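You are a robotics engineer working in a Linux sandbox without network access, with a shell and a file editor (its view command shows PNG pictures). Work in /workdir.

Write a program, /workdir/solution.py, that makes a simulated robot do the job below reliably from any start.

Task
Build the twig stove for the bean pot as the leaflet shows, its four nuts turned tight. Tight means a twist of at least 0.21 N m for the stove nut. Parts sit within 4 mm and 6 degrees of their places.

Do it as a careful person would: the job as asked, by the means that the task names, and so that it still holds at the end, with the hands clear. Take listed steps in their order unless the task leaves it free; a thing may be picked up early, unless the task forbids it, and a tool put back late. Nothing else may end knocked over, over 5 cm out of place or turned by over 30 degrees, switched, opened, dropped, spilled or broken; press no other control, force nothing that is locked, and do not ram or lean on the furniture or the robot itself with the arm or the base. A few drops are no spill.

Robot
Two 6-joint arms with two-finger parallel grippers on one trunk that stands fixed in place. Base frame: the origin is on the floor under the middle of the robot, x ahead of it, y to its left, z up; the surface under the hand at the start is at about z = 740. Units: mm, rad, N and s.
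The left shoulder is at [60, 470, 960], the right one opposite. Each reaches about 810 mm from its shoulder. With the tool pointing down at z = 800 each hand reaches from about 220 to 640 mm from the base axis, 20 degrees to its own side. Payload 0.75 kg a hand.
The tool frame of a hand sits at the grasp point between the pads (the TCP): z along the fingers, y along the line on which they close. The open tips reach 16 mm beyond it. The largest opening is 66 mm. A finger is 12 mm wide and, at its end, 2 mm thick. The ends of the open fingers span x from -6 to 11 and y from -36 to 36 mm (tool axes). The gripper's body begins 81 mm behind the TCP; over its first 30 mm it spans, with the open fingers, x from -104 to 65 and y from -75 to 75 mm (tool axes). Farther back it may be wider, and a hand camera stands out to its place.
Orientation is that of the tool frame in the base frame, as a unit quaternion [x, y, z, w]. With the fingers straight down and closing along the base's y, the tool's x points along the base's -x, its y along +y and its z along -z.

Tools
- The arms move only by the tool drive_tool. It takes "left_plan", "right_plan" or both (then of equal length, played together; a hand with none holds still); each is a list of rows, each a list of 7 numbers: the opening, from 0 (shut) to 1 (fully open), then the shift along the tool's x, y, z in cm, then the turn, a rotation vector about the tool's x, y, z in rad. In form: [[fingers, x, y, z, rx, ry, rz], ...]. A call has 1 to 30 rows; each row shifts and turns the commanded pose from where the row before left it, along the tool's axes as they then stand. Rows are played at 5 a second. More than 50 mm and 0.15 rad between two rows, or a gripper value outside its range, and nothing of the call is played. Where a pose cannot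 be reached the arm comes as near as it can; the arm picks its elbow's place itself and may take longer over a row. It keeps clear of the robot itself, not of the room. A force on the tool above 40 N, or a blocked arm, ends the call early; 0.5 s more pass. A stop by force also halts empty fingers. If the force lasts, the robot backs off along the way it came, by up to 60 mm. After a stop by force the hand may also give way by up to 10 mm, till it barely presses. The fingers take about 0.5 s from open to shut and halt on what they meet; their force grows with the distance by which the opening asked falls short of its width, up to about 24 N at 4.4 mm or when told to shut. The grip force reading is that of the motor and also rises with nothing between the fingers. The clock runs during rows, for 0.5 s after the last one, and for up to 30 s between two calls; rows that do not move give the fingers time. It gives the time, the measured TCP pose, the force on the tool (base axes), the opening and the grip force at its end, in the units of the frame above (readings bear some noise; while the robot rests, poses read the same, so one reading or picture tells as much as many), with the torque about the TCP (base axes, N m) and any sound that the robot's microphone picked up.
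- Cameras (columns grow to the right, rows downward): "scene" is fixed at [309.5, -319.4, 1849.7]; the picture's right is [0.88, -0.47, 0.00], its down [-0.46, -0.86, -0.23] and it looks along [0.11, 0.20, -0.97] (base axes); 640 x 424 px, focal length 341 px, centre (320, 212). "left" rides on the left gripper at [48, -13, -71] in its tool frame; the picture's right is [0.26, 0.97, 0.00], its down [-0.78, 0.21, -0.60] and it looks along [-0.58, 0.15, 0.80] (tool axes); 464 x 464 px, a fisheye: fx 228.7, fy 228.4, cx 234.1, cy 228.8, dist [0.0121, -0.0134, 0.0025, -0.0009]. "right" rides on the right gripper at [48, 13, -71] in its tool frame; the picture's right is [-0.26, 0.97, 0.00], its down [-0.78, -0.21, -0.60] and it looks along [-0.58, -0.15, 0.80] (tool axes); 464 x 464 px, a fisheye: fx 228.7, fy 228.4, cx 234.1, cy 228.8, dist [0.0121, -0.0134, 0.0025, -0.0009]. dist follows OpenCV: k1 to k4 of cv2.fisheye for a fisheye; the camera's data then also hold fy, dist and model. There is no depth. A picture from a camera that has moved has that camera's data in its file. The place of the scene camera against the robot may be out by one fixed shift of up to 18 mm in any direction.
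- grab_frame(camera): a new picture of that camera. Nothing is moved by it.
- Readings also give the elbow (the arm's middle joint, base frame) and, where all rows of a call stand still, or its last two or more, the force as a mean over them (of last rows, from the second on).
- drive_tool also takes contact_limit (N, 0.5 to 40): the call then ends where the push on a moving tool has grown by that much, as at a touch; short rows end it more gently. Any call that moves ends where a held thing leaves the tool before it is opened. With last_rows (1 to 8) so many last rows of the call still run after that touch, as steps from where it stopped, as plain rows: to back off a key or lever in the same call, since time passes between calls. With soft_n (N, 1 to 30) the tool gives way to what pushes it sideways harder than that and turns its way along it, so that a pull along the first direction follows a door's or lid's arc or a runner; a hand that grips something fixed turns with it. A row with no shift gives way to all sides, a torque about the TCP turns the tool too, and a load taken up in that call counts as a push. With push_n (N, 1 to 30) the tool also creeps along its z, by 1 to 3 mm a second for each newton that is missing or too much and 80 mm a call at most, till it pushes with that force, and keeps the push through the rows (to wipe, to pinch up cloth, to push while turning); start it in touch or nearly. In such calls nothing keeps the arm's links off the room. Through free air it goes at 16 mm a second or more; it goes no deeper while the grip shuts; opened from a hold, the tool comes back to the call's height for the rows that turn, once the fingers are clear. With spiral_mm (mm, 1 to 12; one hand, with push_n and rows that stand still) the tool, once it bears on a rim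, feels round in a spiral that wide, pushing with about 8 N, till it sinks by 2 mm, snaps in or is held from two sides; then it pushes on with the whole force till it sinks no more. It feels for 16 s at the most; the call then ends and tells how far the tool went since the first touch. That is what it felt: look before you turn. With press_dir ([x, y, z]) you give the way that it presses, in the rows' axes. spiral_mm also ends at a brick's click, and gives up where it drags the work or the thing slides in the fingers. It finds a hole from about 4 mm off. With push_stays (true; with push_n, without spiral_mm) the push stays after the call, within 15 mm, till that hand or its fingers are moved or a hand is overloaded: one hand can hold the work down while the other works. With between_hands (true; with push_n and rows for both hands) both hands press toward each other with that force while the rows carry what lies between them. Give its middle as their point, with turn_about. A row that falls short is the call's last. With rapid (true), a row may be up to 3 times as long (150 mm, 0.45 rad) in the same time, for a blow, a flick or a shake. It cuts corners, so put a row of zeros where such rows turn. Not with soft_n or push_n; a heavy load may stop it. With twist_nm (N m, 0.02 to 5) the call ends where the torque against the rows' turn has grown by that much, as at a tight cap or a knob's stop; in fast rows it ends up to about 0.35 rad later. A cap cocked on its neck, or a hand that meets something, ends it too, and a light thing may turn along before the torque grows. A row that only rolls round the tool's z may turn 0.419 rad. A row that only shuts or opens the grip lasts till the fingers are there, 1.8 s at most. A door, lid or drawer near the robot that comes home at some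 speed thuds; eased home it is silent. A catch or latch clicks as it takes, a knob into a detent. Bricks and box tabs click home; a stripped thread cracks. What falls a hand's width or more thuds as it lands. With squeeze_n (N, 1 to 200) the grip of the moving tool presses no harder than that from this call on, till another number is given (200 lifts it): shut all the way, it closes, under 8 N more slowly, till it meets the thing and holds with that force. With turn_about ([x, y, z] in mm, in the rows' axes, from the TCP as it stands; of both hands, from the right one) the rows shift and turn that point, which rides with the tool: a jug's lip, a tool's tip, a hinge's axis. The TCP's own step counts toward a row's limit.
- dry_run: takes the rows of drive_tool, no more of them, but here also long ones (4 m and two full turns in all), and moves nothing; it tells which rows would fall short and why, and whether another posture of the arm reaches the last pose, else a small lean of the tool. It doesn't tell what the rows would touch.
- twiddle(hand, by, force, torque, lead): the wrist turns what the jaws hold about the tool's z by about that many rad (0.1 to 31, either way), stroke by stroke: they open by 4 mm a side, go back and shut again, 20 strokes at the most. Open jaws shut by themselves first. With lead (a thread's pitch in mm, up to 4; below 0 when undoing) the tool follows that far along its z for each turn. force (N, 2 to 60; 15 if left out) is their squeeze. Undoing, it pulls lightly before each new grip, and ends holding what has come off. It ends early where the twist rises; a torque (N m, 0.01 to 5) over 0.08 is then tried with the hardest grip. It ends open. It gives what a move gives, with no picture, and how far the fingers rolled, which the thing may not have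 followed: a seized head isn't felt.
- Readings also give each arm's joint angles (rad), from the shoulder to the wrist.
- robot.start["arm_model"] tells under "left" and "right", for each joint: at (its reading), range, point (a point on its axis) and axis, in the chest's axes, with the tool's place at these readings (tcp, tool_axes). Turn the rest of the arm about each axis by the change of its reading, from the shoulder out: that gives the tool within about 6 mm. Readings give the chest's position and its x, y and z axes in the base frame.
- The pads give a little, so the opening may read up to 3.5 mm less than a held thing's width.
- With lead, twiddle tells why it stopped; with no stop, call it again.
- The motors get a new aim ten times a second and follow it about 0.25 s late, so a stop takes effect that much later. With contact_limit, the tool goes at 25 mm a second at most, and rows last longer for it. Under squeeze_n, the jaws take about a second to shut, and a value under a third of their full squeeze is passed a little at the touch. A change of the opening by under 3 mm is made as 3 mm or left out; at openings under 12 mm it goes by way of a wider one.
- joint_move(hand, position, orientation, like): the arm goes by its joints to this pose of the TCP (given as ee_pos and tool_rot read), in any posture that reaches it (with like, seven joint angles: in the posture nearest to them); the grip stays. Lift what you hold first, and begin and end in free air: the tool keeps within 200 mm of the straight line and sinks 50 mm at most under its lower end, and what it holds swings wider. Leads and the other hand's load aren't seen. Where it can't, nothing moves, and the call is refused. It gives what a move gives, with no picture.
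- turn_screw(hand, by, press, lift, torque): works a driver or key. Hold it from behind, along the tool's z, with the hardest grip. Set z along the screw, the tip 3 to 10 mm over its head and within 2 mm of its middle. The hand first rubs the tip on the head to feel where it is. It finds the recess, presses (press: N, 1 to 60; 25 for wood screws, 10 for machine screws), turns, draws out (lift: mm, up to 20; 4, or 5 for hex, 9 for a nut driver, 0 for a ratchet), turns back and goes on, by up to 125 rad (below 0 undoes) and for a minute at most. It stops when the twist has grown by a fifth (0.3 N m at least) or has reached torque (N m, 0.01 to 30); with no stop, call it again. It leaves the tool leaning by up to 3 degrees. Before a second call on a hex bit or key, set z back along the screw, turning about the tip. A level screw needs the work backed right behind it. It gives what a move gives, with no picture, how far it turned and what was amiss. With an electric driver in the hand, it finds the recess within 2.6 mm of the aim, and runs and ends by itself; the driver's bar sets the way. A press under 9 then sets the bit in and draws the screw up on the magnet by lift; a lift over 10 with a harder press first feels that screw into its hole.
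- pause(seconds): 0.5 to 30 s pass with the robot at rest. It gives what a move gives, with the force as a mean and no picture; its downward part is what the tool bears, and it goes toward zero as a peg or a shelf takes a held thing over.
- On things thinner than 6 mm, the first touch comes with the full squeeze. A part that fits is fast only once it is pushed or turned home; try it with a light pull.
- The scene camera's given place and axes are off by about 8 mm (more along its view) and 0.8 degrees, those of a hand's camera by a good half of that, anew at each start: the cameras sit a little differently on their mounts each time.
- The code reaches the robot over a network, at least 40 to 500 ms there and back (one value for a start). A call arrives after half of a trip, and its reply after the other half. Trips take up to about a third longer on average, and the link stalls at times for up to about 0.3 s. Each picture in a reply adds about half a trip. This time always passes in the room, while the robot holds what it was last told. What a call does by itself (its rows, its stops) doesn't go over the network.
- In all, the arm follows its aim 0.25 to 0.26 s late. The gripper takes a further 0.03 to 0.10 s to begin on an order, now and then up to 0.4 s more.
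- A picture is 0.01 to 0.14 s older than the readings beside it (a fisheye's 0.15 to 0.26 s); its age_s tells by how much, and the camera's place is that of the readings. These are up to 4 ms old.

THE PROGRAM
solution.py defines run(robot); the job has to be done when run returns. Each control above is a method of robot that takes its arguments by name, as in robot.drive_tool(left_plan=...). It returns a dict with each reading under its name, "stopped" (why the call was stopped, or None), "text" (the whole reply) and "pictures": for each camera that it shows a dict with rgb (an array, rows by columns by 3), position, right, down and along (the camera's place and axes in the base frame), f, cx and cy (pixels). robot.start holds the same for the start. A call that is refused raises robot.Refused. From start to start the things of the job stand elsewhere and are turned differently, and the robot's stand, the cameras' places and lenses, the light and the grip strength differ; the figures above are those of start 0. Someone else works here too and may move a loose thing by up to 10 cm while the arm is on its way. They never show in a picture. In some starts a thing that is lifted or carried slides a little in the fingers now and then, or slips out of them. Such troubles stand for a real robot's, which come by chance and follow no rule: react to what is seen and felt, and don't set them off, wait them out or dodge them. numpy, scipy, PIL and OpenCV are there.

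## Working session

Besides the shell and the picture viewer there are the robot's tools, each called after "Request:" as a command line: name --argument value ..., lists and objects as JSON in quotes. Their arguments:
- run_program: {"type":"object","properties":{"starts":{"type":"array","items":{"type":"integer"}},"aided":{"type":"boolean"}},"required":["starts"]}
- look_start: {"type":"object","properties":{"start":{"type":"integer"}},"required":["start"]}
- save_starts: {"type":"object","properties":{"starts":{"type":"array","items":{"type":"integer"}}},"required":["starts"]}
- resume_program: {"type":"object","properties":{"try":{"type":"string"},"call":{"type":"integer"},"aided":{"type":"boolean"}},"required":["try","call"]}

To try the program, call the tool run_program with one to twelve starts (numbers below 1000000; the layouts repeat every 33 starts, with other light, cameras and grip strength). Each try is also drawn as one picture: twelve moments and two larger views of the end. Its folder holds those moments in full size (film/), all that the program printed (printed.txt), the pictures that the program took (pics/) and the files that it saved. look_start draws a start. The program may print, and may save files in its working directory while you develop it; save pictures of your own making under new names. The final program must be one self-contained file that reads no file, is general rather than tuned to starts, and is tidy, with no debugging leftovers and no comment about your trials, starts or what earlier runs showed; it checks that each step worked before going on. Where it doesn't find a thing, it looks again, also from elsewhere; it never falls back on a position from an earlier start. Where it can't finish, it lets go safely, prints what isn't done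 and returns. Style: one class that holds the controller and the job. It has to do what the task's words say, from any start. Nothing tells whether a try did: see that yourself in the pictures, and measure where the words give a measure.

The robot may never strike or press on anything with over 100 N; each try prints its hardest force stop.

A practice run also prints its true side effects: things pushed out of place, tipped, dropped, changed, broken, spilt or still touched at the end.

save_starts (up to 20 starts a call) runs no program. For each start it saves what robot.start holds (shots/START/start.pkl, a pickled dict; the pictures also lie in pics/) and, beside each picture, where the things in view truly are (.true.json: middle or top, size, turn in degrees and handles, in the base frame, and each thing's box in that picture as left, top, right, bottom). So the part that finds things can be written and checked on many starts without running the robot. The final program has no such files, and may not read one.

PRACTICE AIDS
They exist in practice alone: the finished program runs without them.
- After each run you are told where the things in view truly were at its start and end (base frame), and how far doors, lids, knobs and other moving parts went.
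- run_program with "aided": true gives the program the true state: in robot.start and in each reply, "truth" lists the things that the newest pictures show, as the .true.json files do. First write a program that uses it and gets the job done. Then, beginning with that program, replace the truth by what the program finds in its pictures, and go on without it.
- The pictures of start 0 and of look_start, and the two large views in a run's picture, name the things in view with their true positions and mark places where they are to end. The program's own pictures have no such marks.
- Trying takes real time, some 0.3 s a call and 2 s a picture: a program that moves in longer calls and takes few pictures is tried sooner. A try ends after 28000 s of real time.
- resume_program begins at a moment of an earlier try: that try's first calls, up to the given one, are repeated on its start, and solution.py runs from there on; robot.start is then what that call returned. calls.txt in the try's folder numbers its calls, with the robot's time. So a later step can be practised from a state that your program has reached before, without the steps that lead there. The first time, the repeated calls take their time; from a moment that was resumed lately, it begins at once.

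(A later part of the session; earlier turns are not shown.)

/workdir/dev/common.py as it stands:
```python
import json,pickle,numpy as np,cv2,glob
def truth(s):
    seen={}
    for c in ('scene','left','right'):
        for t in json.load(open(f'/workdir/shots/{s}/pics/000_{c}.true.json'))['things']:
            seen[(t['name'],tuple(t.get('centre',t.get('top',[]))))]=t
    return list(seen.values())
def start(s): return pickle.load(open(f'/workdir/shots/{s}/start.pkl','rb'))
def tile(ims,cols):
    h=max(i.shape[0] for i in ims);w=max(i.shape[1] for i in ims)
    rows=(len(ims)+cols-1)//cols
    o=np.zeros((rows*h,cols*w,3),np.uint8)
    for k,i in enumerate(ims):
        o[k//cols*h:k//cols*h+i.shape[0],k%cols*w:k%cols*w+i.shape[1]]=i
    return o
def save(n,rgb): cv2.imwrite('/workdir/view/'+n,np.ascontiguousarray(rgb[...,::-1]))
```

View /workdir/view/a.png

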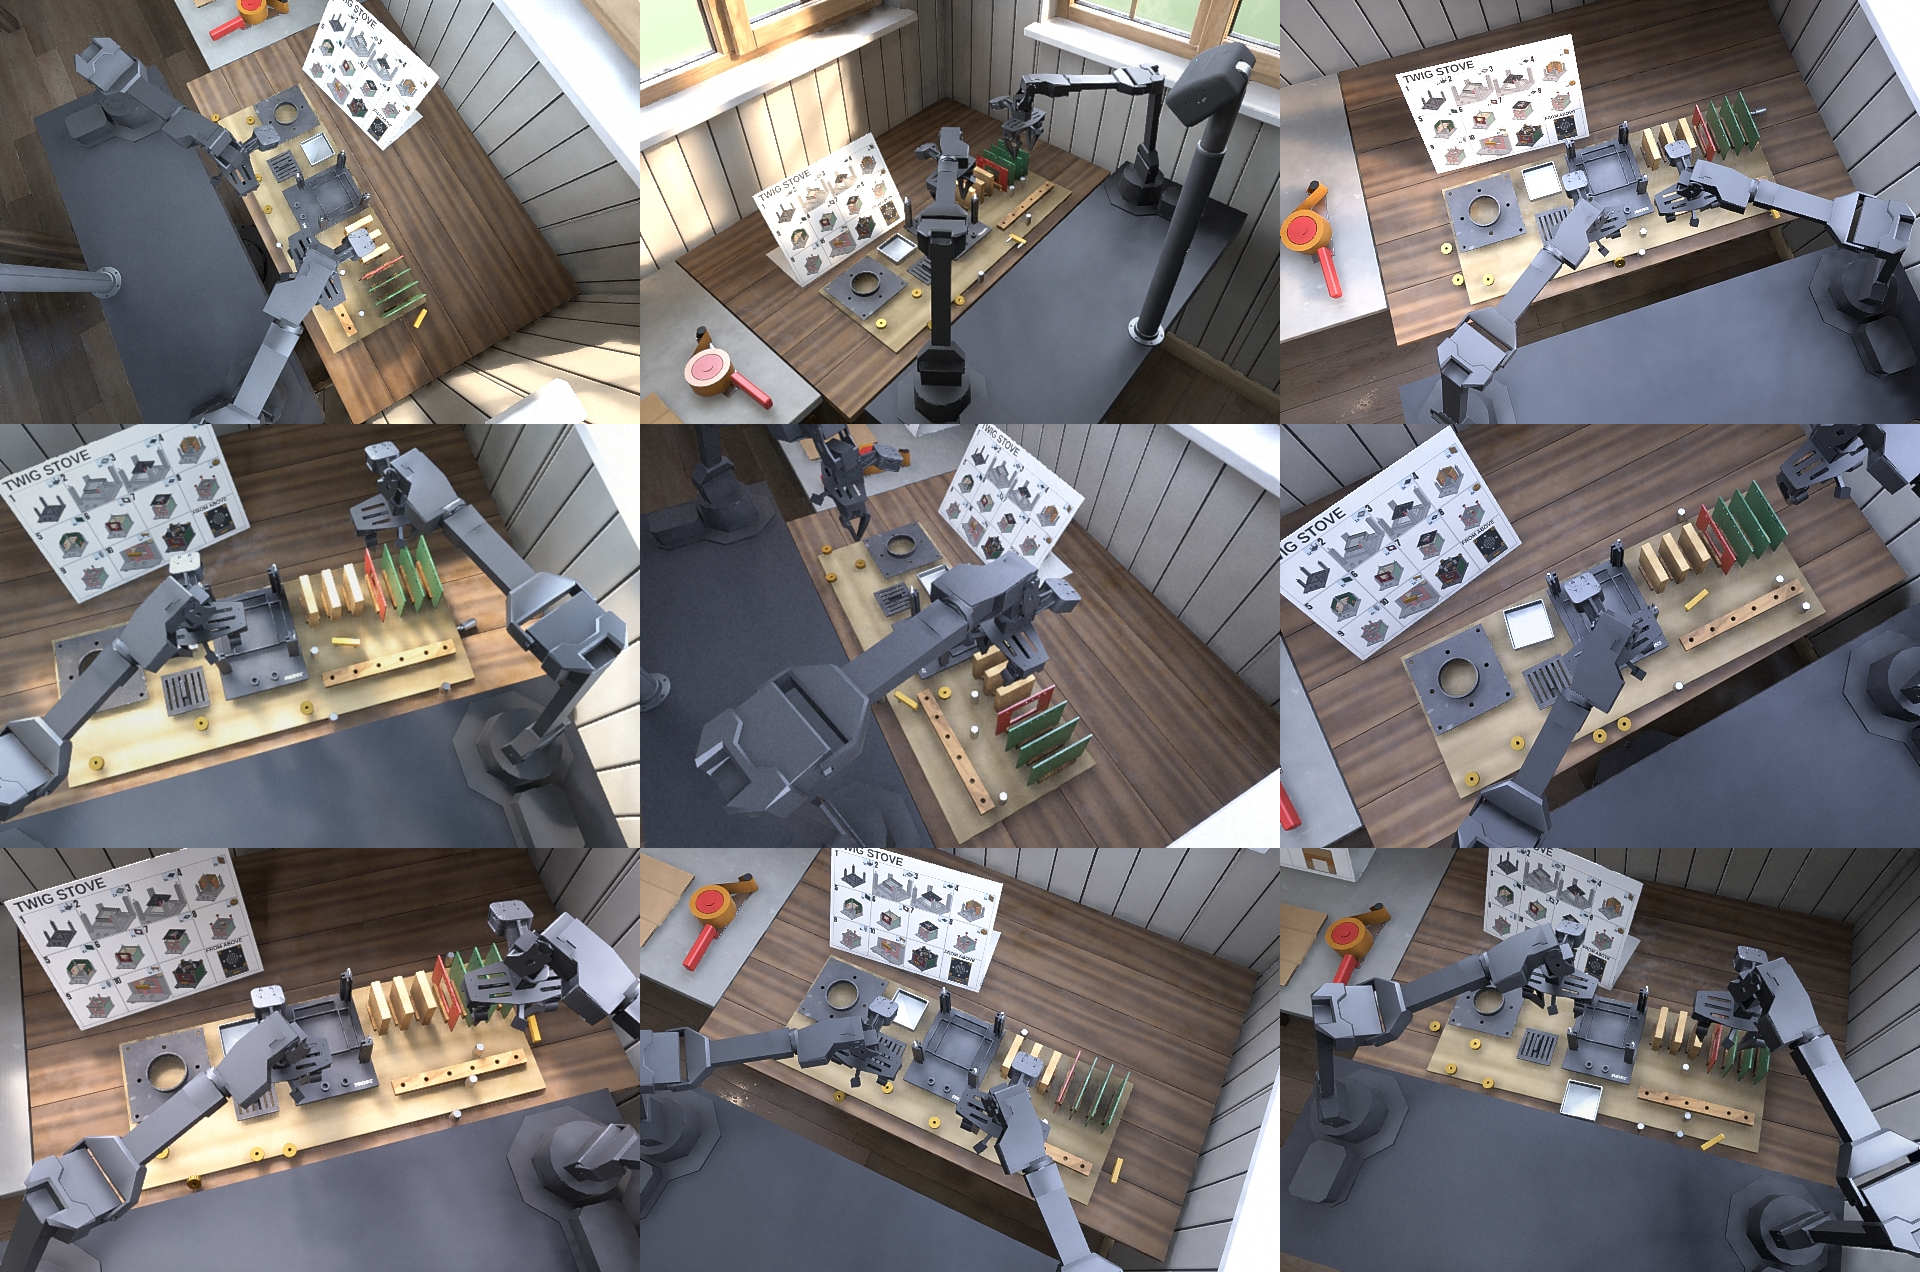

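```bash
cd /workdir/dev; python3 -c "
from common import *
nom={'ash pan':[(58,165)],'fire grate':[(-67,165)],'stove top':[(23,328)],'fire brick':[(43,-130),(43,-178),(43,-226)],'stove front':[(38,-273)],'stove wall':[(38,-313),(38,-353),(38,-393)]}
for s in list(range(35))+[66]:
    T=truth(s)
    b=[t for t in T if t['name']=='stove base'][0]
    o=f'{s}: base {b[\"centre\"][:2]} y{b[\"yaw\"]:.0f} | '
    for t in sorted(T,key=lambda t:t['name']):
        if t is b: continue
        d=np.array(t['centre'][:2])-b['centre'][:2]
        if t['name'] in nom and min(np.abs(d-n).max() for n in nom[t['name']])<2 and t['tilt']<3 and t['yaw'] in (0,-90): continue
        o+=f'{t[\"name\"].split()[-1]}({t[\"centre\"][0]:.0f},{t[\"centre\"][1]:.0f},{t[\"centre\"][2]:.0f}'+(f' y{t[\"yaw\"]:.0f} t{t[\"tilt\"]}' if t['tilt'] or t['name']!='pot rest' else '')+') '
    print(o)
print(set(t['name'] for s in range(33) for t in truth(s)))
"
```

```text
0: base [469.0, -58.0] y-90 | rest(308,-140,774) rest(397,-416,774) rest(273,-126,774) rest(405,-288,774) bar(545,-511,758 y-151 t0) 
1: base [469.0, -8.0] y-90 | rest(260,81,762) rest(291,-196,774) rest(414,-273,774) rest(413,-333,774) bar(273,-108,758 y4 t90) 
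2: base [519.0, -8.0] y-90 | rest(360,-48,774) rest(314,-29,762) rest(596,-466,749 y0 t90) rest(364,-344,774) bar(326,-386,764 y-170 t17) 
3: base [419.0, -58.0] y-90 | rest(355,-171,774) rest(338,-506,749 y-170 t90) rest(215,-172,762) rest(215,-409,762) bar(360,-240,770 y-109 t0) 
4: base [419.0, -108.0] y-90 | rest(329,-506,774) rest(387,-296,774) rest(347,-366,774) rest(208,-193,762) bar(253,-233,770 y-63 t0) 
5: base [464.0, -58.0] y-92 | pan(531,93,763 y79 t0) brick(502,-189,795 y-2 t0) brick(501,-237,795 y-2 t0) brick(499,-285,795 y-2 t0) grate(403,110,766 y-92 t0) rest(282,-423,774) rest(266,-112,774) rest(356,-408,774) rest(589,-311,762) front(492,-332,801 y-2 t2) top(499,269,771 y-92 t0) wall(488,-452,801 y-2 t2) wall(489,-412,801 y-2 t2) wall(491,-372,801 y-2 t2) bar(404,-238,770 y102 t0) 
6: base [419.0, -108.0] y-90 | rest(554,-431,762) rest(328,-413,774) rest(267,-376,774) rest(209,-325,762) bar(347,-548,758 y-9 t0) 
7: base [519.0, -8.0] y-90 | rest(336,-160,774) rest(447,-271,774) rest(635,-140,774) rest(347,-265,774) bar(420,-463,758 y4 t0) 
8: base [418.0, -12.0] y-89 | pan(239,3,763 y2 t0) brick(463,-142,795 y1 t0) brick(463,-190,795 y1 t0) brick(464,-238,795 y1 t0) grate(350,152,766 y-89 t0) rest(380,-226,774) rest(216,-245,762) rest(260,-253,774) rest(210,-151,762) front(459,-285,801 y1 t2) top(438,316,771 y-89 t0) wall(460,-405,801 y1 t2) wall(460,-365,801 y1 t2) wall(460,-325,801 y1 t2) bar(221,-327,764 y134 t17) 
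9: base [519.0, -108.0] y-90 | pan(564,39,763 y-4 t0) rest(465,-271,774) rest(326,-343,774) rest(447,-418,774) rest(323,-452,774) bar(360,-321,770 y91 t0) 
10: base [400.0, -96.0] y92 | pan(477,57,763 y-90 t0) brick(462,-238,795 y0 t0) brick(462,-286,795 y0 t0) brick(462,-334,795 y0 t0) grate(352,57,766 y-90 t0) rest(328,-479,774) rest(389,-227,774) rest(259,-88,774) rest(395,-529,774) front(457,-381,801 y0 t2) top(442,220,771 y-90 t0) wall(457,-501,801 y0 t2) wall(457,-461,801 y0 t2) wall(457,-421,801 y0 t2) bar(259,-461,770 y28 t0) 
11: base [418.0, 6.0] y-91 | pan(478,170,763 y-91 t0) brick(460,-125,795 y-1 t0) brick(460,-173,795 y-1 t0) brick(460,-221,795 y-1 t0) grate(359,163,766 y88 t0) rest(232,11,774) rest(245,-451,762) rest(263,-65,774) rest(400,-456,749 y179 t90) front(454,-268,801 y-1 t2) top(445,333,771 y-91 t0) wall(453,-388,801 y-1 t2) wall(453,-348,801 y-1 t2) wall(454,-308,801 y-1 t2) bar(322,-426,755 y159 t64) 
12: base [417.0, -53.0] y-89 | pan(472,113,763 y-89 t0) brick(463,-182,795 y1 t0) brick(464,-230,795 y1 t0) brick(465,-278,795 y1 t0) grate(368,128,766 y-177 t0) rest(346,-311,774) rest(239,-317,774) rest(234,-88,774) rest(236,-256,774) front(461,-325,801 y1 t2) top(434,275,771 y-89 t0) wall(463,-445,801 y1 t2) wall(462,-405,801 y1 t2) wall(461,-365,801 y1 t2) bar(251,-530,746 y17 t90) 
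13: base [464.0, -59.0] y-90 | pan(524,105,763 y-90 t0) grate(399,106,766 y-90 t0) rest(261,-111,762) rest(327,9,774) rest(271,-47,774) rest(409,-283,774) top(490,268,771 y-90 t0) wall(500,-453,801 y0 t2) wall(500,-413,801 y0 t2) wall(500,-373,801 y0 t2) bar(297,-468,770 y140 t0) 
14: base [413.0, -9.0] y-92 | pan(478,153,763 y-92 t0) brick(451,-141,795 y-2 t0) brick(449,-189,795 y-2 t0) brick(447,-237,795 y-2 t0) grate(257,208,766 y100 t0) rest(250,-441,762) rest(253,-130,774) rest(353,-195,774) rest(328,-417,774) front(440,-284,801 y-2 t2) top(450,317,771 y-92 t0) wall(435,-404,801 y-2 t2) wall(436,-364,801 y-2 t2) wall(438,-324,801 y-2 t2) bar(238,-65,770 y-158 t0) 
15: base [419.0, -8.0] y-90 | pan(426,159,763 y75 t0) grate(273,190,766 y121 t0) rest(235,-265,774) rest(252,-172,774) rest(250,-92,774) rest(436,-453,762) bar(255,-384,770 y85 t0) 
16: base [469.0, -58.0] y-90 | grate(420,121,766 y85 t0) rest(623,-234,750 y-95 t90) rest(312,-289,774) rest(263,-431,762) rest(400,-229,774) bar(308,-450,770 y-62 t0) 
17: base [517.0, -21.0] y-90 | rest(340,-77,774) rest(342,-419,774) rest(436,-334,774) rest(672,-228,750 y-87 t90) wall(557,-413,801 y0 t2) wall(557,-373,801 y0 t2) wall(557,-333,801 y0 t2) bar(316,-231,764 y-126 t17) 
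18: base [391.0, -56.0] y-91 | pan(572,102,763 y-89 t0) brick(562,-193,795 y1 t0) brick(562,-241,795 y1 t0) brick(563,-289,795 y1 t0) grate(447,100,766 y-89 t0) rest(325,-353,774) rest(521,-501,762) rest(473,-178,774) rest(585,-70,774) front(559,-336,801 y1 t2) top(535,265,771 y-89 t0) wall(561,-456,801 y1 t2) wall(560,-416,801 y1 t2) wall(559,-376,801 y1 t2) bar(644,-267,764 y53 t17) 
19: base [419.0, -67.0] y-90 | rest(246,-388,774) rest(209,-213,762) rest(225,-291,774) rest(271,-173,774) bar(246,-458,770 y21 t0) 
20: base [519.0, -8.0] y-90 | rest(326,-192,774) rest(565,-459,762) rest(316,-266,762) rest(380,-2,774) bar(459,-269,770 y65 t0) 
21: base [457.0, -44.0] y-91 | pan(400,119,763 y-148 t0) brick(498,-175,795 y-1 t0) brick(497,-223,795 y-1 t0) brick(496,-271,795 y-1 t0) grate(268,-23,761 y-178 t10) rest(282,-369,774) rest(532,-501,762) rest(380,-181,774) rest(279,-280,774) front(490,-318,801 y-1 t2) top(487,283,771 y-91 t0) wall(488,-438,801 y-1 t2) wall(489,-398,801 y-1 t2) wall(490,-358,801 y-1 t2) bar(306,-479,764 y-52 t17) 
22: base [462.0, -169.0] y-88 | pan(514,-2,763 y-88 t0) brick(511,-298,795 y2 t0) brick(512,-346,795 y2 t0) brick(514,-394,795 y2 t0) grate(278,-130,762 y-163 t10) rest(315,-266,774) rest(301,-534,774) rest(604,-303,762) rest(302,-335,774) front(511,-441,801 y2 t2) top(473,159,771 y-88 t0) wall(516,-561,801 y2 t2) wall(514,-521,801 y2 t2) wall(513,-481,801 y2 t2) bar(305,-433,770 y-124 t0) 
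23: base [519.0, -58.0] y-90 | rest(451,-236,774) rest(356,-80,774) rest(350,-14,774) rest(429,-283,774) bar(342,-401,770 y42 t0) 
24: base [419.0, -95.0] y-90 | rest(263,-155,774) rest(252,-422,774) rest(210,-196,762) rest(380,-563,762) wall(459,-488,801 y0 t2) wall(459,-448,801 y0 t2) wall(459,-408,801 y0 t2) bar(341,-347,770 y-107 t0) 
25: base [458.0, -53.0] y-90 | pan(545,109,763 y0 t0) brick(503,-279,795 y0 t0) rest(408,-419,774) rest(254,-326,762) rest(313,-438,774) rest(402,-249,762 y103 t90) front(498,-326,801 y0 t2) top(479,275,771 y-90 t0) wall(499,-446,801 y0 t2) wall(498,-406,801 y0 t2) wall(498,-366,801 y0 t2) bar(296,-286,770 y92 t0) 
26: base [469.0, -8.0] y-90 | pan(543,155,763 y-23 t0) rest(277,-241,774) rest(403,-224,774) rest(329,-108,774) rest(319,-440,762) bar(307,-188,770 y-54 t0) 
27: base [419.0, -58.0] y-90 | rest(353,-462,774) rest(243,-301,774) rest(298,-193,777) rest(209,-26,762) bar(235,-448,758 y-10 t90) 
28: base [558.0, 21.0] y-92 | pan(621,184,763 y-92 t0) brick(598,-111,795 y-2 t0) brick(596,-159,795 y-2 t0) brick(595,-207,795 y-2 t0) grate(496,187,766 y-92 t0) rest(516,-137,774) rest(396,-2,774) rest(666,-121,774) rest(471,-320,774) front(589,-253,801 y-2 t2) top(591,348,771 y-92 t0) wall(585,-373,801 y-2 t2) wall(586,-333,801 y-2 t2) wall(587,-293,801 y-2 t2) bar(521,-402,770 y-11 t0) 
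29: base [519.0, -13.0] y-90 | grate(400,162,766 y-165 t0) rest(430,-164,774) rest(336,-204,774) rest(330,-334,774) rest(670,-247,750 y103 t90) top(544,315,771 y-90 t0) bar(322,-401,764 y-142 t17) 
30: base [419.0, -58.0] y-90 | rest(537,-180,774) rest(284,-75,774) rest(341,-499,762) nut(313,391,747 y-115 t0) bar(211,-402,758 y89 t0) 
31: base [513.0, -49.0] y-92 | pan(578,113,763 y-92 t0) brick(552,-181,795 y-2 t0) brick(550,-229,795 y-2 t0) brick(548,-277,795 y-2 t0) grate(453,118,766 y-92 t0) rest(632,-398,762) rest(424,-468,774) rest(310,-447,774) rest(327,-278,774) front(541,-324,801 y-2 t2) top(550,277,771 y-92 t0) wall(536,-444,801 y-2 t2) wall(538,-404,801 y-2 t2) wall(539,-364,801 y-2 t2) bar(331,-391,770 y99 t0) 
32: base [416.0, -6.0] y-92 | pan(480,157,763 y-92 t0) brick(455,-137,795 y-2 t0) brick(453,-185,795 y-2 t0) brick(452,-233,795 y-2 t0) grate(355,161,766 y-92 t0) rest(258,-437,762) rest(250,-140,774) rest(318,-161,774) rest(315,-361,774) front(445,-280,801 y-2 t2) top(450,321,771 y-92 t0) wall(441,-400,801 y-2 t2) wall(442,-360,801 y-2 t2) wall(444,-320,801 y-2 t2) bar(230,-233,770 y-81 t0) 
33: base [469.0, -58.0] y-90 | rest(308,-140,774) rest(397,-416,774) rest(273,-126,774) rest(405,-288,774) bar(545,-511,758 y-151 t0) 
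34: base [469.0, -8.0] y-90 | rest(260,81,762) rest(291,-196,774) rest(414,-273,774) rest(413,-333,774) bar(273,-108,758 y4 t90) 
66: base [469.0, -58.0] y-90 | rest(308,-140,774) rest(397,-416,774) rest(273,-126,774) rest(405,-288,774) bar(545,-511,758 y-151 t0) 
{'stove base', 'pot rest', 'stove top', 'twig bar', 'stove nut', 'stove front', 'ash pan', 'fire grate', 'stove wall', 'fire brick'}
```

```bash
cd /workdir/dev; cat > geo.py <<'E'
import numpy as np,cv2
from scipy.spatial.transform import Rotation as Rot
def camR(p): return np.array([p['right'],p['down'],p['along']],float).T
def rays(p,uv):
    uv=np.atleast_2d(np.array(uv,float))
    x=(uv[:,0]-p['cx'])/p['f'];y=(uv[:,1]-p['cy'])/p.get('fy',p['f'])
    if p.get('model')=='fisheye':
        r=np.hypot(x,y)+1e-12;t=r.copy();k=p['dist']
        for i in range(8):
            t2=t*t;t=t-(t*(1+t2*(k[0]+t2*(k[1]+t2*(k[2]+t2*k[3]))))-r)/(1+t2*(3*k[0]+t2*(5*k[1]+t2*(7*k[2]+t2*9*k[3]))))
        d=np.c_[x/r*np.sin(t),y/r*np.sin(t),np.cos(t)]
    else:
        d=np.c_[x,y,np.ones_like(x)];d/=np.linalg.norm(d,axis=1)[:,None]
    return d@camR(p).T
def proj(p,X):
    c=(np.atleast_2d(X)-p['position'])@camR(p)
    if p.get('model')=='fisheye':
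        r=np.hypot(c[:,0],c[:,1])+1e-12;t=np.arctan2(r,c[:,2]);k=p['dist'];t2=t*t
        s=t*(1+t2*(k[0]+t2*(k[1]+t2*(k[2]+t2*k[3]))))/r
    else: s=1/c[:,2]
    return np.c_[c[:,0]*s*p['f']+p['cx'],c[:,1]*s*p.get('fy',p['f'])+p['cy']]
def onz(p,uv,z):
    d=rays(p,uv);o=np.array(p['position']);return o+d*((z-o[2])/d[:,2])[:,None]
def tri(obs):
    A=np.zeros((3,3));b=np.zeros(3)
    for p,uv in obs:
        d=rays(p,uv)[0];M=np.eye(3)-np.outer(d,d);A+=M;b+=M@p['position']
    return np.linalg.solve(A,b)
E
python3 -c "
from common import *
from geo import *
P=start(0)['pictures']
print(onz(P['scene'],[[304,71],[382,150]],742))
print(tri([(P['scene'],[439,80]),(P['left'],[170,396])]))
P=start(3)['pictures']
print(onz(P['scene'],[[78,179],[270,102]],742))
P=start(6)['pictures']
print(onz(P['scene'],[[80,181],[264,122]],742))
save('a.png',cv2.resize(start(0)['pictures']['left']['rgb'],None,fx=2,fy=2,interpolation=cv2.INTER_CUBIC))
"
```

```text
[[632.42875657 408.55949041 742.        ]
 [727.04612875   3.13694675 742.        ]]
[875.65339051  22.73825018 998.07623643]
[[ 630.30879441  293.38370959  742.        ]
 [ 708.78018061 -167.36521798  742.        ]]
[[609.89637715 380.43648953 742.        ]
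 [644.1814262  -43.73025677 742.        ]]
```

View /workdir/view/a.png

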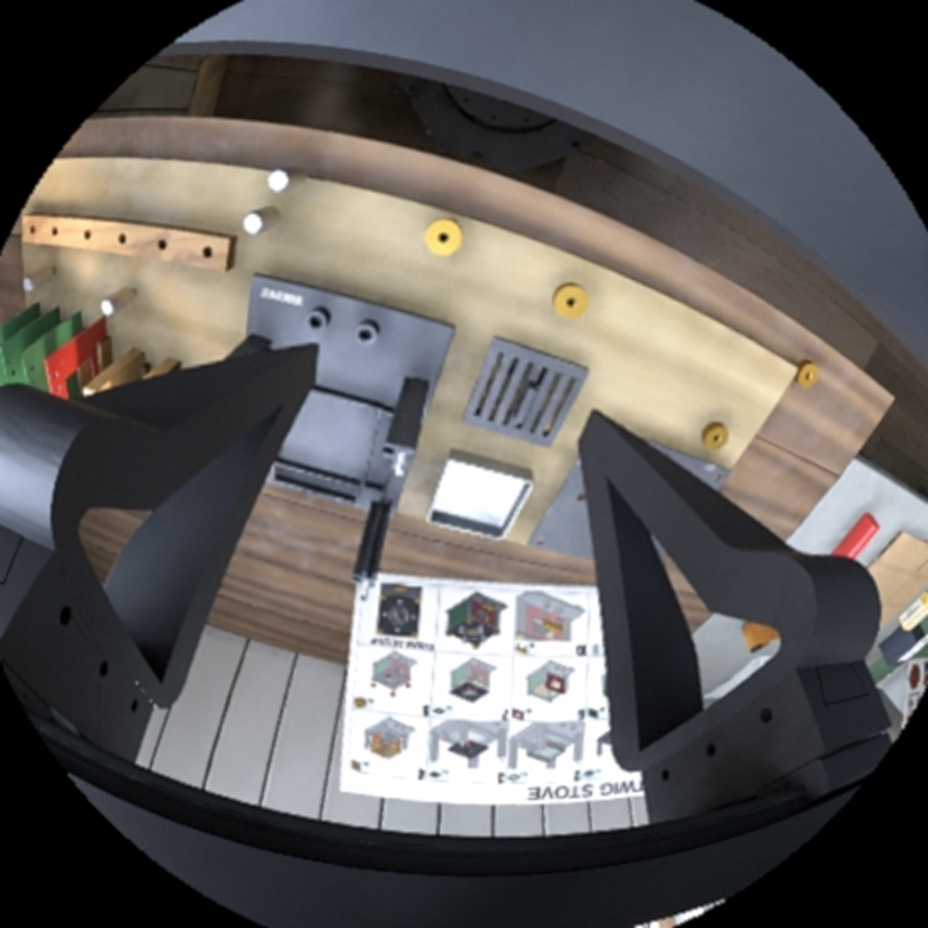

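```bash
cd /workdir; cat > dev/ex.py <<'E'
import numpy as np,pickle,os,time
from scipy.spatial.transform import Rotation as Rot
DOWN=np.diag([-1.,1,-1])
def Rz(d): return Rot.from_euler('z',d,degrees=True).as_matrix()
def Ry(d): return Rot.from_euler('y',d,degrees=True).as_matrix()
def Rx(d): return Rot.from_euler('x',d,degrees=True).as_matrix()
np.set_printoptions(precision=2,suppress=True,linewidth=200)
class Ex:
    def __init__(s,robot):
        s.r=robot;s.last=robot.start;s.log=[('start',robot.start)]
        s.cmd={h:s.pose(h) for h in('left','right')};s.g={h:min(1,robot.start[h+'_width']/66) for h in('left','right')}
    def pose(s,h): return np.array(s.last[h+'_ee_pos'],float),Rot.from_quat(s.last[h+'_tool_rot']).as_matrix()
    def rec(s,n,r):
        s.log.append((n,r))
        if 'left_ee_pos' in r: s.last=r
        return r
    def go(s,h,p=None,R=None,g=None,step=40,rstep=.14,hold=0,**kw):
        p0,R0=s.cmd[h]
        p=p0 if p is None else np.array(p,float);R=R0 if R is None else R
        if g is not None: s.g[h]=g
        rv=Rot.from_matrix(R0.T@R).as_rotvec()
        n=max(1,int(np.ceil(max(np.linalg.norm(p-p0)/step,np.linalg.norm(rv)/rstep))))
        rows=[];Rc=R0
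        for i in range(n):
            rows.append([float(s.g[h]),*(Rc.T@(p-p0)/n/10).tolist(),*(rv/n).tolist()]);Rc=Rc@Rot.from_rotvec(rv/n).as_matrix()
        rows+=[[float(s.g[h]),0,0,0,0,0,0]]*hold
        for i in range(0,len(rows),30):
            r=s.r.drive_tool(**{h+'_plan':rows[i:i+30]},**kw)
            r['cmd']=(h,p,R);s.rec('go',r)
            if r['stopped']: break
        s.cmd[h]=(p,R)
        pm,Rm=s.pose(h)
        print(f't={r["time"]:.1f}',h,'cmd',p,'err',pm-p,np.degrees(Rot.from_matrix(Rm@R.T).as_rotvec()),'F',r[h+'_ft_force'],'w',r[h+'_width'],r[h+'_finger_force'],r['stopped'] or '')
        if r['stopped']: s.cmd[h]=(pm,Rm)
        return r
    def pic(s,c,name=''):
        r=s.r.grab_frame(camera=c);r['name']=name;r['at']={k:v for k,v in s.last.items() if k not in('pictures','at')};return s.rec('pic',r)
    def save(s): pickle.dump(s.log,open('log.pkl','wb'))
E
cat > solution.py <<'E'
import sys,os
sys.path.insert(0,'/workdir/dev')
from ex import *
def run(robot):
    print(os.getcwd(),[m for m in dir(robot) if m[0]!='_'])
    e=Ex(robot)
    try:
        u=np.array([.228,-.974,0]);v=np.array([.487,.114,.866]);n=np.cross(u,v)
        o=np.array([632,408,742.])
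        P=robot.start['pictures']['left'];p,R=e.pose('left')
        Rc=R.T@np.array([P['right'],P['down'],P['along']]).T;tc=R.T@(P['position']-p)
        print(Rc,tc)
        r=e.go('left',[400,200,1050]);print(r['text']);print(r.keys())
        r=e.go('left',hold=3);print(r['text'])
        r=e.pic('left');print(r['text']);print(r.keys())
        R=Rz(-5)@Ry(-40)@DOWN
        for b in (230,140,55):
            for a in ((55,160,265,365) if b!=140 else (365,265,160,55)):
                d=R@Rc@np.array([0,-.3,.954])
                c=o+a*u+b*v-d*135
                e.go('left',c-R@tc,R,hold=2)
                e.pic('left')
        e.go('left',[400,200,1050],DOWN)
        e.pic('scene')
    finally: e.save()
E
```

```text
(no output)
```

Request:
run_program --starts '[0]' --aided true

```text
start 0: the program ran to its end; ended at 30 s after 29 calls; force stops 0; side effects: none; picture: runs/004_start0/film.png
truly, at the start (base frame, mm): stove base middle [469.0, -58.0, 821.0], turned -90.0 degrees; ash pan middle [527.0, 107.0, 763.0], turned -90.0 degrees; fire grate middle [402.0, 107.0, 766.0], turned -90.0 degrees; fire brick middle [512.0, -188.0, 795.0], turned 0.0 degrees; fire brick middle [512.0, -236.0, 795.0], turned 0.0 degrees; fire brick middle [512.0, -284.0, 795.0], turned 0.0 degrees; stove wall middle [507.0, -451.0, 801.0], turned 0.0 degrees; stove wall middle [507.0, -411.0, 801.0], turned 0.0 degrees; stove wall middle [507.0, -371.0, 801.0], turned 0.0 degrees; stove front middle [507.0, -331.0, 801.0], turned 0.0 degrees; stove top middle [492.0, 270.0, 771.0], turned -90.0 degrees; pot rest middle [308.0, -140.0, 774.0], turned -18.0 degrees; pot rest middle [397.0, -416.0, 774.0], turned 148.0 degrees; pot rest middle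 [273.0, -126.0, 774.0], turned 99.0 degrees; pot rest middle [405.0, -288.0, 774.0], turned 136.0 degrees; twig bar middle [545.0, -511.0, 758.0], turned -151.0 degrees
truly, at the end (base frame, mm): stove base middle [469.0, -58.0, 821.0], turned -90.0 degrees; ash pan middle [527.0, 107.0, 763.0], turned -90.0 degrees; fire grate middle [402.0, 107.0, 766.0], turned -90.0 degrees; fire brick middle [512.0, -188.0, 795.0], turned 0.0 degrees; fire brick middle [512.0, -236.0, 795.0], turned 0.0 degrees; fire brick middle [512.0, -284.0, 795.0], turned 0.0 degrees; stove wall middle [507.0, -451.0, 801.0], turned 0.0 degrees; stove wall middle [507.0, -411.0, 801.0], turned 0.0 degrees; stove wall middle [507.0, -371.0, 801.0], turned 0.0 degrees; stove front middle [507.0, -331.0, 801.0], turned 0.0 degrees; stove top middle [492.0, 270.0, 771.0], turned -90.0 degrees; pot rest middle [308.0, -140.0, 774.0], turned -18.0 degrees; pot rest middle [397.0, -416.0, 774.0], turned 148.0 degrees; pot rest middle [273.0, -126.0, 774.0], turned 99.0 degrees; pot rest middle [405.0, -288.0, 774.0], turned 136.0 degrees; twig bar middle [545.0, -511.0, 758.0], turned -151.0 degrees
.  200. 1050.] err [ 0.8  0.9 -5.8] [0.35 1.03 0.24] F [8.0, -6.3, 3.2] w 66.0 0.0 
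time: 3.4
left_ee_pos: [400.8, 200.9, 1044.2]
left_tool_rot: [0.0, 1.0, 0.011, -0.012]
left_ft_force: [8.0, -6.3, 3.2]
left_mean force: [8.81, -6.9, 2.92]
left_torque: [0.13, 0.18, 0.04]
left_width: 66.0
left_finger_force: 0.0
left_joint angles: [0.668, 0.283, 0.0, 1.246, 0.0, 1.644, 0.668]
left_elbow: [171.0, 383.0, 1231.1]
right_ee_pos: [326.1, -262.2, 1101.4]
right_tool_rot: [-0.001, 1.0, -0.004, -0.003]
right_ft_force: [1.5, 0.6, 2.0]
right_mean force: [1.66, 1.18, 1.8]
right_torque: [-0.09, 0.22, -0.02]
right_width: 66.0
right_finger_force: 0.0
right_joint angles: [0.665, -0.058, 0.0, 1.501, -0.002, 1.709, 0.663]
right_elbow: [92.9, -444.0, 1263.0]
left joints allow a turn about the tool's z of: [3.665, -2.269]
chest position: [0.0, 0.1, 960.0]
chest axes: [[1.0, 0.0, 0.0], [0.0, 1.0, 0.0], [0.0, 0.0, 1.0]]
taken
dict_keys(['stopped', 'text', 'taken', 'truth', 'pictures', 'name', 'at'])
t=6.8 left cmd [726.14 385.45 988.07] err [-1.94 -0.15 -3.17] [-0.94  1.1   0.01] F [-5.2, 0.5, 0.7] w 66.0 0.1 
t=8.3 left cmd [750.08 283.18 988.07] err [-6.78 15.52  1.53] [-1.12  0.24 -0.29] F [-3.9, 0.5, 0.9] w 66.0 0.0 
t=9.5 left cmd [774.02 180.91 988.07] err [-31.42 119.59  -6.67] [-0.79  1.21 -0.06] F [-4.2, 1.4, 0.8] w 66.0 0.1 
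t=10.7 left cmd [796.82  83.51 988.07] err [-54.22 214.79 -27.27] [-0.3   2.64  0.09] F [5.9, -1.1, -2.9] w 66.0 0.0 
t=12.7 left cmd [752.99  73.25 910.13] err [-59.59 212.75  -4.83] [-0.66  0.73 -0.13] F [-10.8, 4.1, 0.0] w 66.0 0.0 
t=14.6 left cmd [730.19 170.65 910.13] err [-56.09 214.95 -17.93] [-0.77  1.82  0.3 ] F [11.6, -2.0, -3.4] w 66.0 0.1 
t=16.6 left cmd [706.25 272.92 910.13] err [-57.35 215.38 -18.13] [-1.21  1.59  0.14] F [10.7, 1.6, -3.1] w 66.0 0.0 
t=18.5 left cmd [682.31 375.19 910.13] err [-58.01 213.21 -18.13] [-1.63  1.13  0.24] F [4.2, 0.7, -2.0] w 66.0 0.0 
t=20.4 left cmd [640.91 365.5  836.52] err [-56.11 209.2   -1.72] [-1.44 -0.36 -0.15] F [0.7, 1.2, 3.1] w 66.0 0.1 
t=22.4 left cmd [664.85 263.23 836.52] err [-61.55 208.47  -5.12] [-1.46  0.62 -0.3 ] F [-5.3, -0.5, 3.3] w 66.0 0.0 
t=24.3 left cmd [688.79 160.96 836.52] err [-60.29 211.64  -1.92] [-1.05  0.24 -0.14] F [-8.1, 1.8, 1.6] w 66.0 0.0 
t=26.2 left cmd [711.59  63.56 836.52] err [-58.69 211.74  -1.12] [-0.79  0.37 -0.17] F [-7.6, 4.0, 2.5] w 66.0 0.2 
t=29.4 left cmd [ 400.  200. 1050.] err [-54.  213.   -4.6] [-0.69 -0.34  0.11] F [6.9, -1.5, 1.4] w 66.0 0.1
```

```bash
cd /workdir; ls runs/004_start0 runs/004_start0/*/; head -c 3500 runs/004_start0/printed.txt; cat runs/004_start0/calls.txt | cut -c1-200 | head; python3 -c "
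import pickle
L=pickle.load(open('runs/004_start0/log.pkl','rb'))
for n,r in L[6:12:2]: print(r['text'][:700]); print()
"
```

```text
runs/004_start0:
calls.txt
film
film.png
log.pkl
pics
printed.txt
solution.py

runs/004_start0/film/:
00_0s.png
01_7s.png
02_7s.png
03_13s.png
04_18s.png
05_18s.png
06_24s.png
07_24s.png
08_29s.png
09_30s.png
10_30s.png
11_30s.png

runs/004_start0/pics/:
000_left.json
000_left.png
000_right.json
000_right.png
000_scene.json
000_scene.png
003_left.json
003_left.png
006_left.json
006_left.png
008_left.json
008_left.png
010_left.json
010_left.png
012_left.json
012_left.png
015_left.json
015_left.png
017_left.json
017_left.png
019_left.json
019_left.png
022_left.json
022_left.png
024_left.json
024_left.png
026_left.json
026_left.png
029_left.json
029_left.png
031_left.json
031_left.png
034_scene.json
034_scene.png
/workdir/runs/004_start0 ['Refused', 'start']
[[ 0.26 -0.78 -0.58]
 [ 0.97  0.21  0.15]
 [-0.   -0.6   0.8 ]] [ 49.28 -13.54 -71.93]
t=1.8 left cmd [ 400.  200. 1050.] err [ 0.9  0.8 -5.7] [0.35 1.03 0.24] F [9.8, -7.4, 2.8] w 66.0 0.2 
time: 1.8
left_ee_pos: [400.9, 200.8, 1044.3]
left_tool_rot: [0.0, 1.0, 0.011, -0.012]
left_ft_force: [9.8, -7.4, 2.8]
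left_torque: [0.08, 0.19, -0.03]
left_width: 66.0
left_finger_force: 0.2
left_joint angles: [0.668, 0.283, 0.0, 1.246, 0.0, 1.646, 0.668]
left_elbow: [170.9, 382.0, 1231.1]
right_ee_pos: [326.1, -262.2, 1101.5]
right_tool_rot: [-0.001, 1.0, -0.004, -0.003]
right_ft_force: [1.9, 0.9, 2.1]
right_torque: [-0.12, 0.23, 0.03]
right_width: 66.0
right_finger_force: 0.0
right_joint angles: [0.665, -0.058, 0.0, 1.501, -0.002, 1.709, 0.663]
right_elbow: [92.9, -444.0, 1263.0]
left joints allow a turn about the tool's z of: [3.665, -2.269]
chest position: [0.0, 0.1, 960.0]
chest axes: [[1.0, 0.0, 0.0], [0.0, 1.0, 0.0], [0.0, 0.0, 1.0]]
dict_keys(['stopped', 'text', 'time', 'left_ee_pos', 'left_tool_rot', 'left_ft_force', 'left_torque', 'left_width', 'left_finger_force', 'left_joint angles', 'left_elbow', 'right_ee_pos', 'right_tool_rot', 'right_ft_force', 'right_torque', 'right_width', 'right_finger_force', 'right_joint angles', 'right_elbow', "left joints allow a turn about the tool's z of", 'chest position', 'chest axes', 'truth', 'pictures', 'cmd'])
t=3.4 left cmd [ 400.  200. 1050.] err [ 0.8  0.9 -5.8] [0.35 1.03 0.24] F [8.0, -6.3, 3.2] w 66.0 0.0 
time: 3.4
left_ee_pos: [400.8, 200.9, 1044.2]
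left_tool_rot: [0.0, 1.0, 0.011, -0.012]
left_ft_force: [8.0, -6.3, 3.2]
left_mean force: [8.81, -6.9, 2.92]
left_torque: [0.13, 0.18, 0.04]
left_width: 66.0
left_finger_force: 0.0
left_joint angles: [0.668, 0.283, 0.0, 1.246, 0.0, 1.644, 0.668]
left_elbow: [171.0, 383.0, 1231.1]
right_ee_pos: [326.1, -262.2, 1101.4]
right_tool_rot: [-0.001, 1.0, -0.004, -0.003]
right_ft_force: [1.5, 0.6, 2.0]
right_mean force: [1.66, 1.18, 1.8]
right_torque: [-0.09, 0.22, -0.02]
right_width: 66.0
right_finger_force: 0.0
right_joint angles: [0.665, -0.058, 0.0, 1.501, -0.002, 1.709, 0.663]
right_elbow: [92.9, -444.0, 1263.0]
left joints allow a turn about the tool's z of: [3.665, -2.269]
chest position: [0.0, 0.1, 960.0]
chest axes: [[1.0, 0.0, 0.0], [0.0, 1.0, 0.0], [0.0, 0.0, 1.0]]
taken
dict_keys(['stopped', 'text', 'taken', 'truth', 'pictures', 'name', 'at'])
t=6.8 left cmd [726.14 385.45 988.07] err [-1.94 -0.15 -3.17] [-0.94  1.1   0.01] F [-5.2, 0.5, 0.7] w 66.0 0.1 
t=8.3 left cmd [750.08 283.18 988.07] err [-6.78 15.52  1.53] [-1.12  0.24 -0.29] F [-3.9, 0.5, 0.9] w 66.0 0.0 
t=9.5 left cmd [774.02 180.91 988.07] err [-31.42 119.59  -6.67] [-0.79  1.21 -0.06] F [-4.2, 1.4, 0.8] w 66.0 0.1 
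t=10.7 left cmd [796.82  83.51 988.07] err [-54.22 214.79 -27.27] [-0.3   2.64  0.09] F [5.9, -1.1, -2.9] w 66.0 0.0 
t=12.7 left cmd [752.99  73.25 910.13] err [-59.59 212.75  -4.83] [-0.66  0.73 -0.13] F [-10.8, 4.1, 0.0] w 66.0 0.0 
t=14.6 left cmd [730.19 170.65 910.13] err [-56.09 214.95 -17.93] [-0.77  1.82  0.3 ] F [11.6, -2.0, -3.4] w 66.0 0.1 
t=16.6 left cmd [706.25 272.92 910.13] err [-57.35 215.38 -18.13] [-1.21  1.59  0.14] F [10.7, 1.6, -3.1] w 66.0 0.0 
t=18.5 left cmd [682.31 375.19 910.13] err [-58.01 213.21 -18.13] [-1.63  1.13  0.24] F [4.2, 0.7, -2.0] w 66.0 0.0 
t=20.4 left cmd [640.91 365.5  836.52] err [-56.11 209.2   -1.72] [-1.44 -0.36 -0.15] F [0.7, 1.2, 3.1] w 66.0 0.1 
t=22.4 left cmd [664.85 263.21 1.8 s drive_tool
2 3.4 s drive_tool
3 3.6 s grab_frame
4 6.8 s drive_tool
5 7.0 s grab_frame
6 8.3 s drive_tool
7 8.5 s grab_frame
8 9.5 s drive_tool
9 9.7 s grab_frame
10 10.7 s drive_tool
time: 8.3
left_ee_pos: [743.3, 298.7, 989.6]
left_tool_rot: [0.04, 0.939, -0.025, 0.34]
left_ft_force: [-3.9, 0.5, 0.9]
left_torque: [-0.14, -0.2, -0.04]
left_width: 66.0
left_finger_force: 0.0
left_joint angles: [0.274, 1.049, 0.0, 0.237, -0.11, 1.169, 0.194]
left_elbow: [339.0, 391.9, 1058.0]
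left hand out of reach, approached as far as the arm can: row 3 (row 3: the arm is stretched; short by 20.0 mm and 0.0 rad)
right_ee_pos: [326.1, -262.2, 1101.3]
right_tool_rot: [-0.001, 1.0, -0.004, -0.003]
right_ft_force: [1.1, 0.6, 1.0]
right_torque: [-0.05, 0.15, 0.04]
right_width: 66.0
right_finger_force: 0.0
right_joint angles: [0.665, -0.059, 0.0, 1.503, -0.003, 1.707, 0.663]
right_elbow: [92.9

time: 9.5
left_ee_pos: [742.6, 300.5, 981.4]
left_tool_rot: [0.039, 0.942, -0.022, 0.332]
left_ft_force: [-4.2, 1.4, 0.8]
left_torque: [-0.1, -0.17, -0.05]
left_width: 66.0
left_finger_force: 0.1
left_joint angles: [0.272, 1.058, 0.0, 0.239, -0.112, 1.175, 0.197]
left_elbow: [339.9, 391.8, 1056.0]
left hand out of reach, approached as far as the arm can: row 1 (row 1: the arm is stretched; short by 34.0 mm and 0.0 rad)
right_ee_pos: [326.1, -262.2, 1101.3]
right_tool_rot: [-0.001, 1.0, -0.004, -0.003]
right_ft_force: [1.7, 0.2, 0.9]
right_torque: [-0.08, 0.13, 0.01]
right_width: 66.0
right_finger_force: 0.1
right_joint angles: [0.665, -0.059, 0.0, 1.503, -0.003, 1.707, 0.663]
right_elbow: [9

time: 10.7
left_ee_pos: [742.6, 298.3, 960.8]
left_tool_rot: [0.039, 0.946, -0.018, 0.32]
left_ft_force: [5.9, -1.1, -2.9]
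left_torque: [-0.01, 0.23, 0.01]
left_width: 66.0
left_finger_force: 0.0
left_joint angles: [0.278, 1.086, 0.0, 0.243, -0.117, 1.173, 0.202]
left_elbow: [342.0, 389.9, 1046.9]
left hand out of reach, approached as far as the arm can: row 1 (row 1: the arm is stretched; short by 32.0 mm and 0.0 rad)
right_ee_pos: [326.1, -262.2, 1101.2]
right_tool_rot: [-0.001, 1.0, -0.004, -0.003]
right_ft_force: [0.9, -0.1, 1.2]
right_torque: [-0.06, 0.14, 0.01]
right_width: 66.0
right_finger_force: 0.1
right_joint angles: [0.665, -0.059, 0.0, 1.503, -0.003, 1.707, 0.663]
right_elbow: [
```

View /workdir/runs/004_start0/film.png

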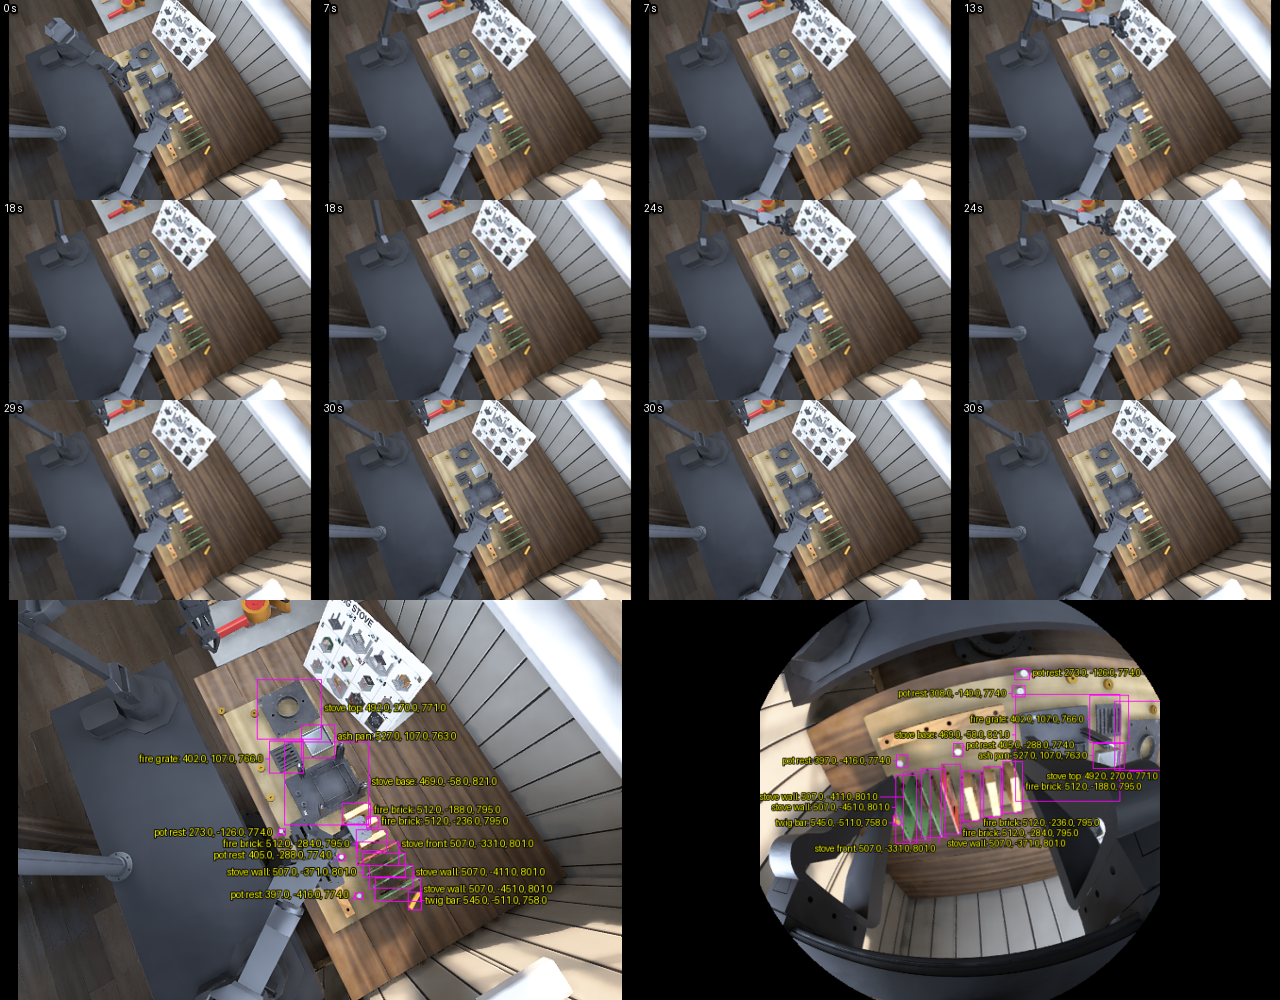

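```bash
cd /workdir; cat > solution.py <<'E'
import sys,os
sys.path.insert(0,'/workdir/dev')
from ex import *
def run(robot):
    e=Ex(robot)
    try:
        u=np.array([.08,-.997,0]);v=np.array([.498,.04,.866]);n=np.cross(u,v)
        o=np.array([610,380,742.])
        P=robot.start['pictures']['left'];p,R=e.pose('left')
        Rc=R.T@np.array([P['right'],P['down'],P['along']]).T;tc=R.T@(P['position']-p)
        r=e.go('left',[400,200,1050])
        for b in (230,145,70):
            for a in ((55,160,265,365) if b!=145 else (365,265,160,55)):
                T=o+a*u+b*v
                yaw=np.degrees(np.arctan2(T[1]-470,T[0]-60))
                for tilt in (35,45,55,65,75):
                    R=Rz(yaw)@Ry(-tilt)@DOWN
                    d=R@Rc@np.array([0,-.3,.954])
                    c=T-d*145;p=c-R@tc
                    while (p+R[:,2]*16-o)@n-36*abs(R[:,1]@n)<22: p-=d*3
                    if np.linalg.norm(p-R[:,2]*200-[60,470,960])<595: break
                else: continue
                e.go('left',p,R,hold=2)
                e.pic('left')
        e.go('left',[400,200,1050],DOWN)
        e.pic('scene')
    finally: e.save()
E
```

```text
(no output)
```

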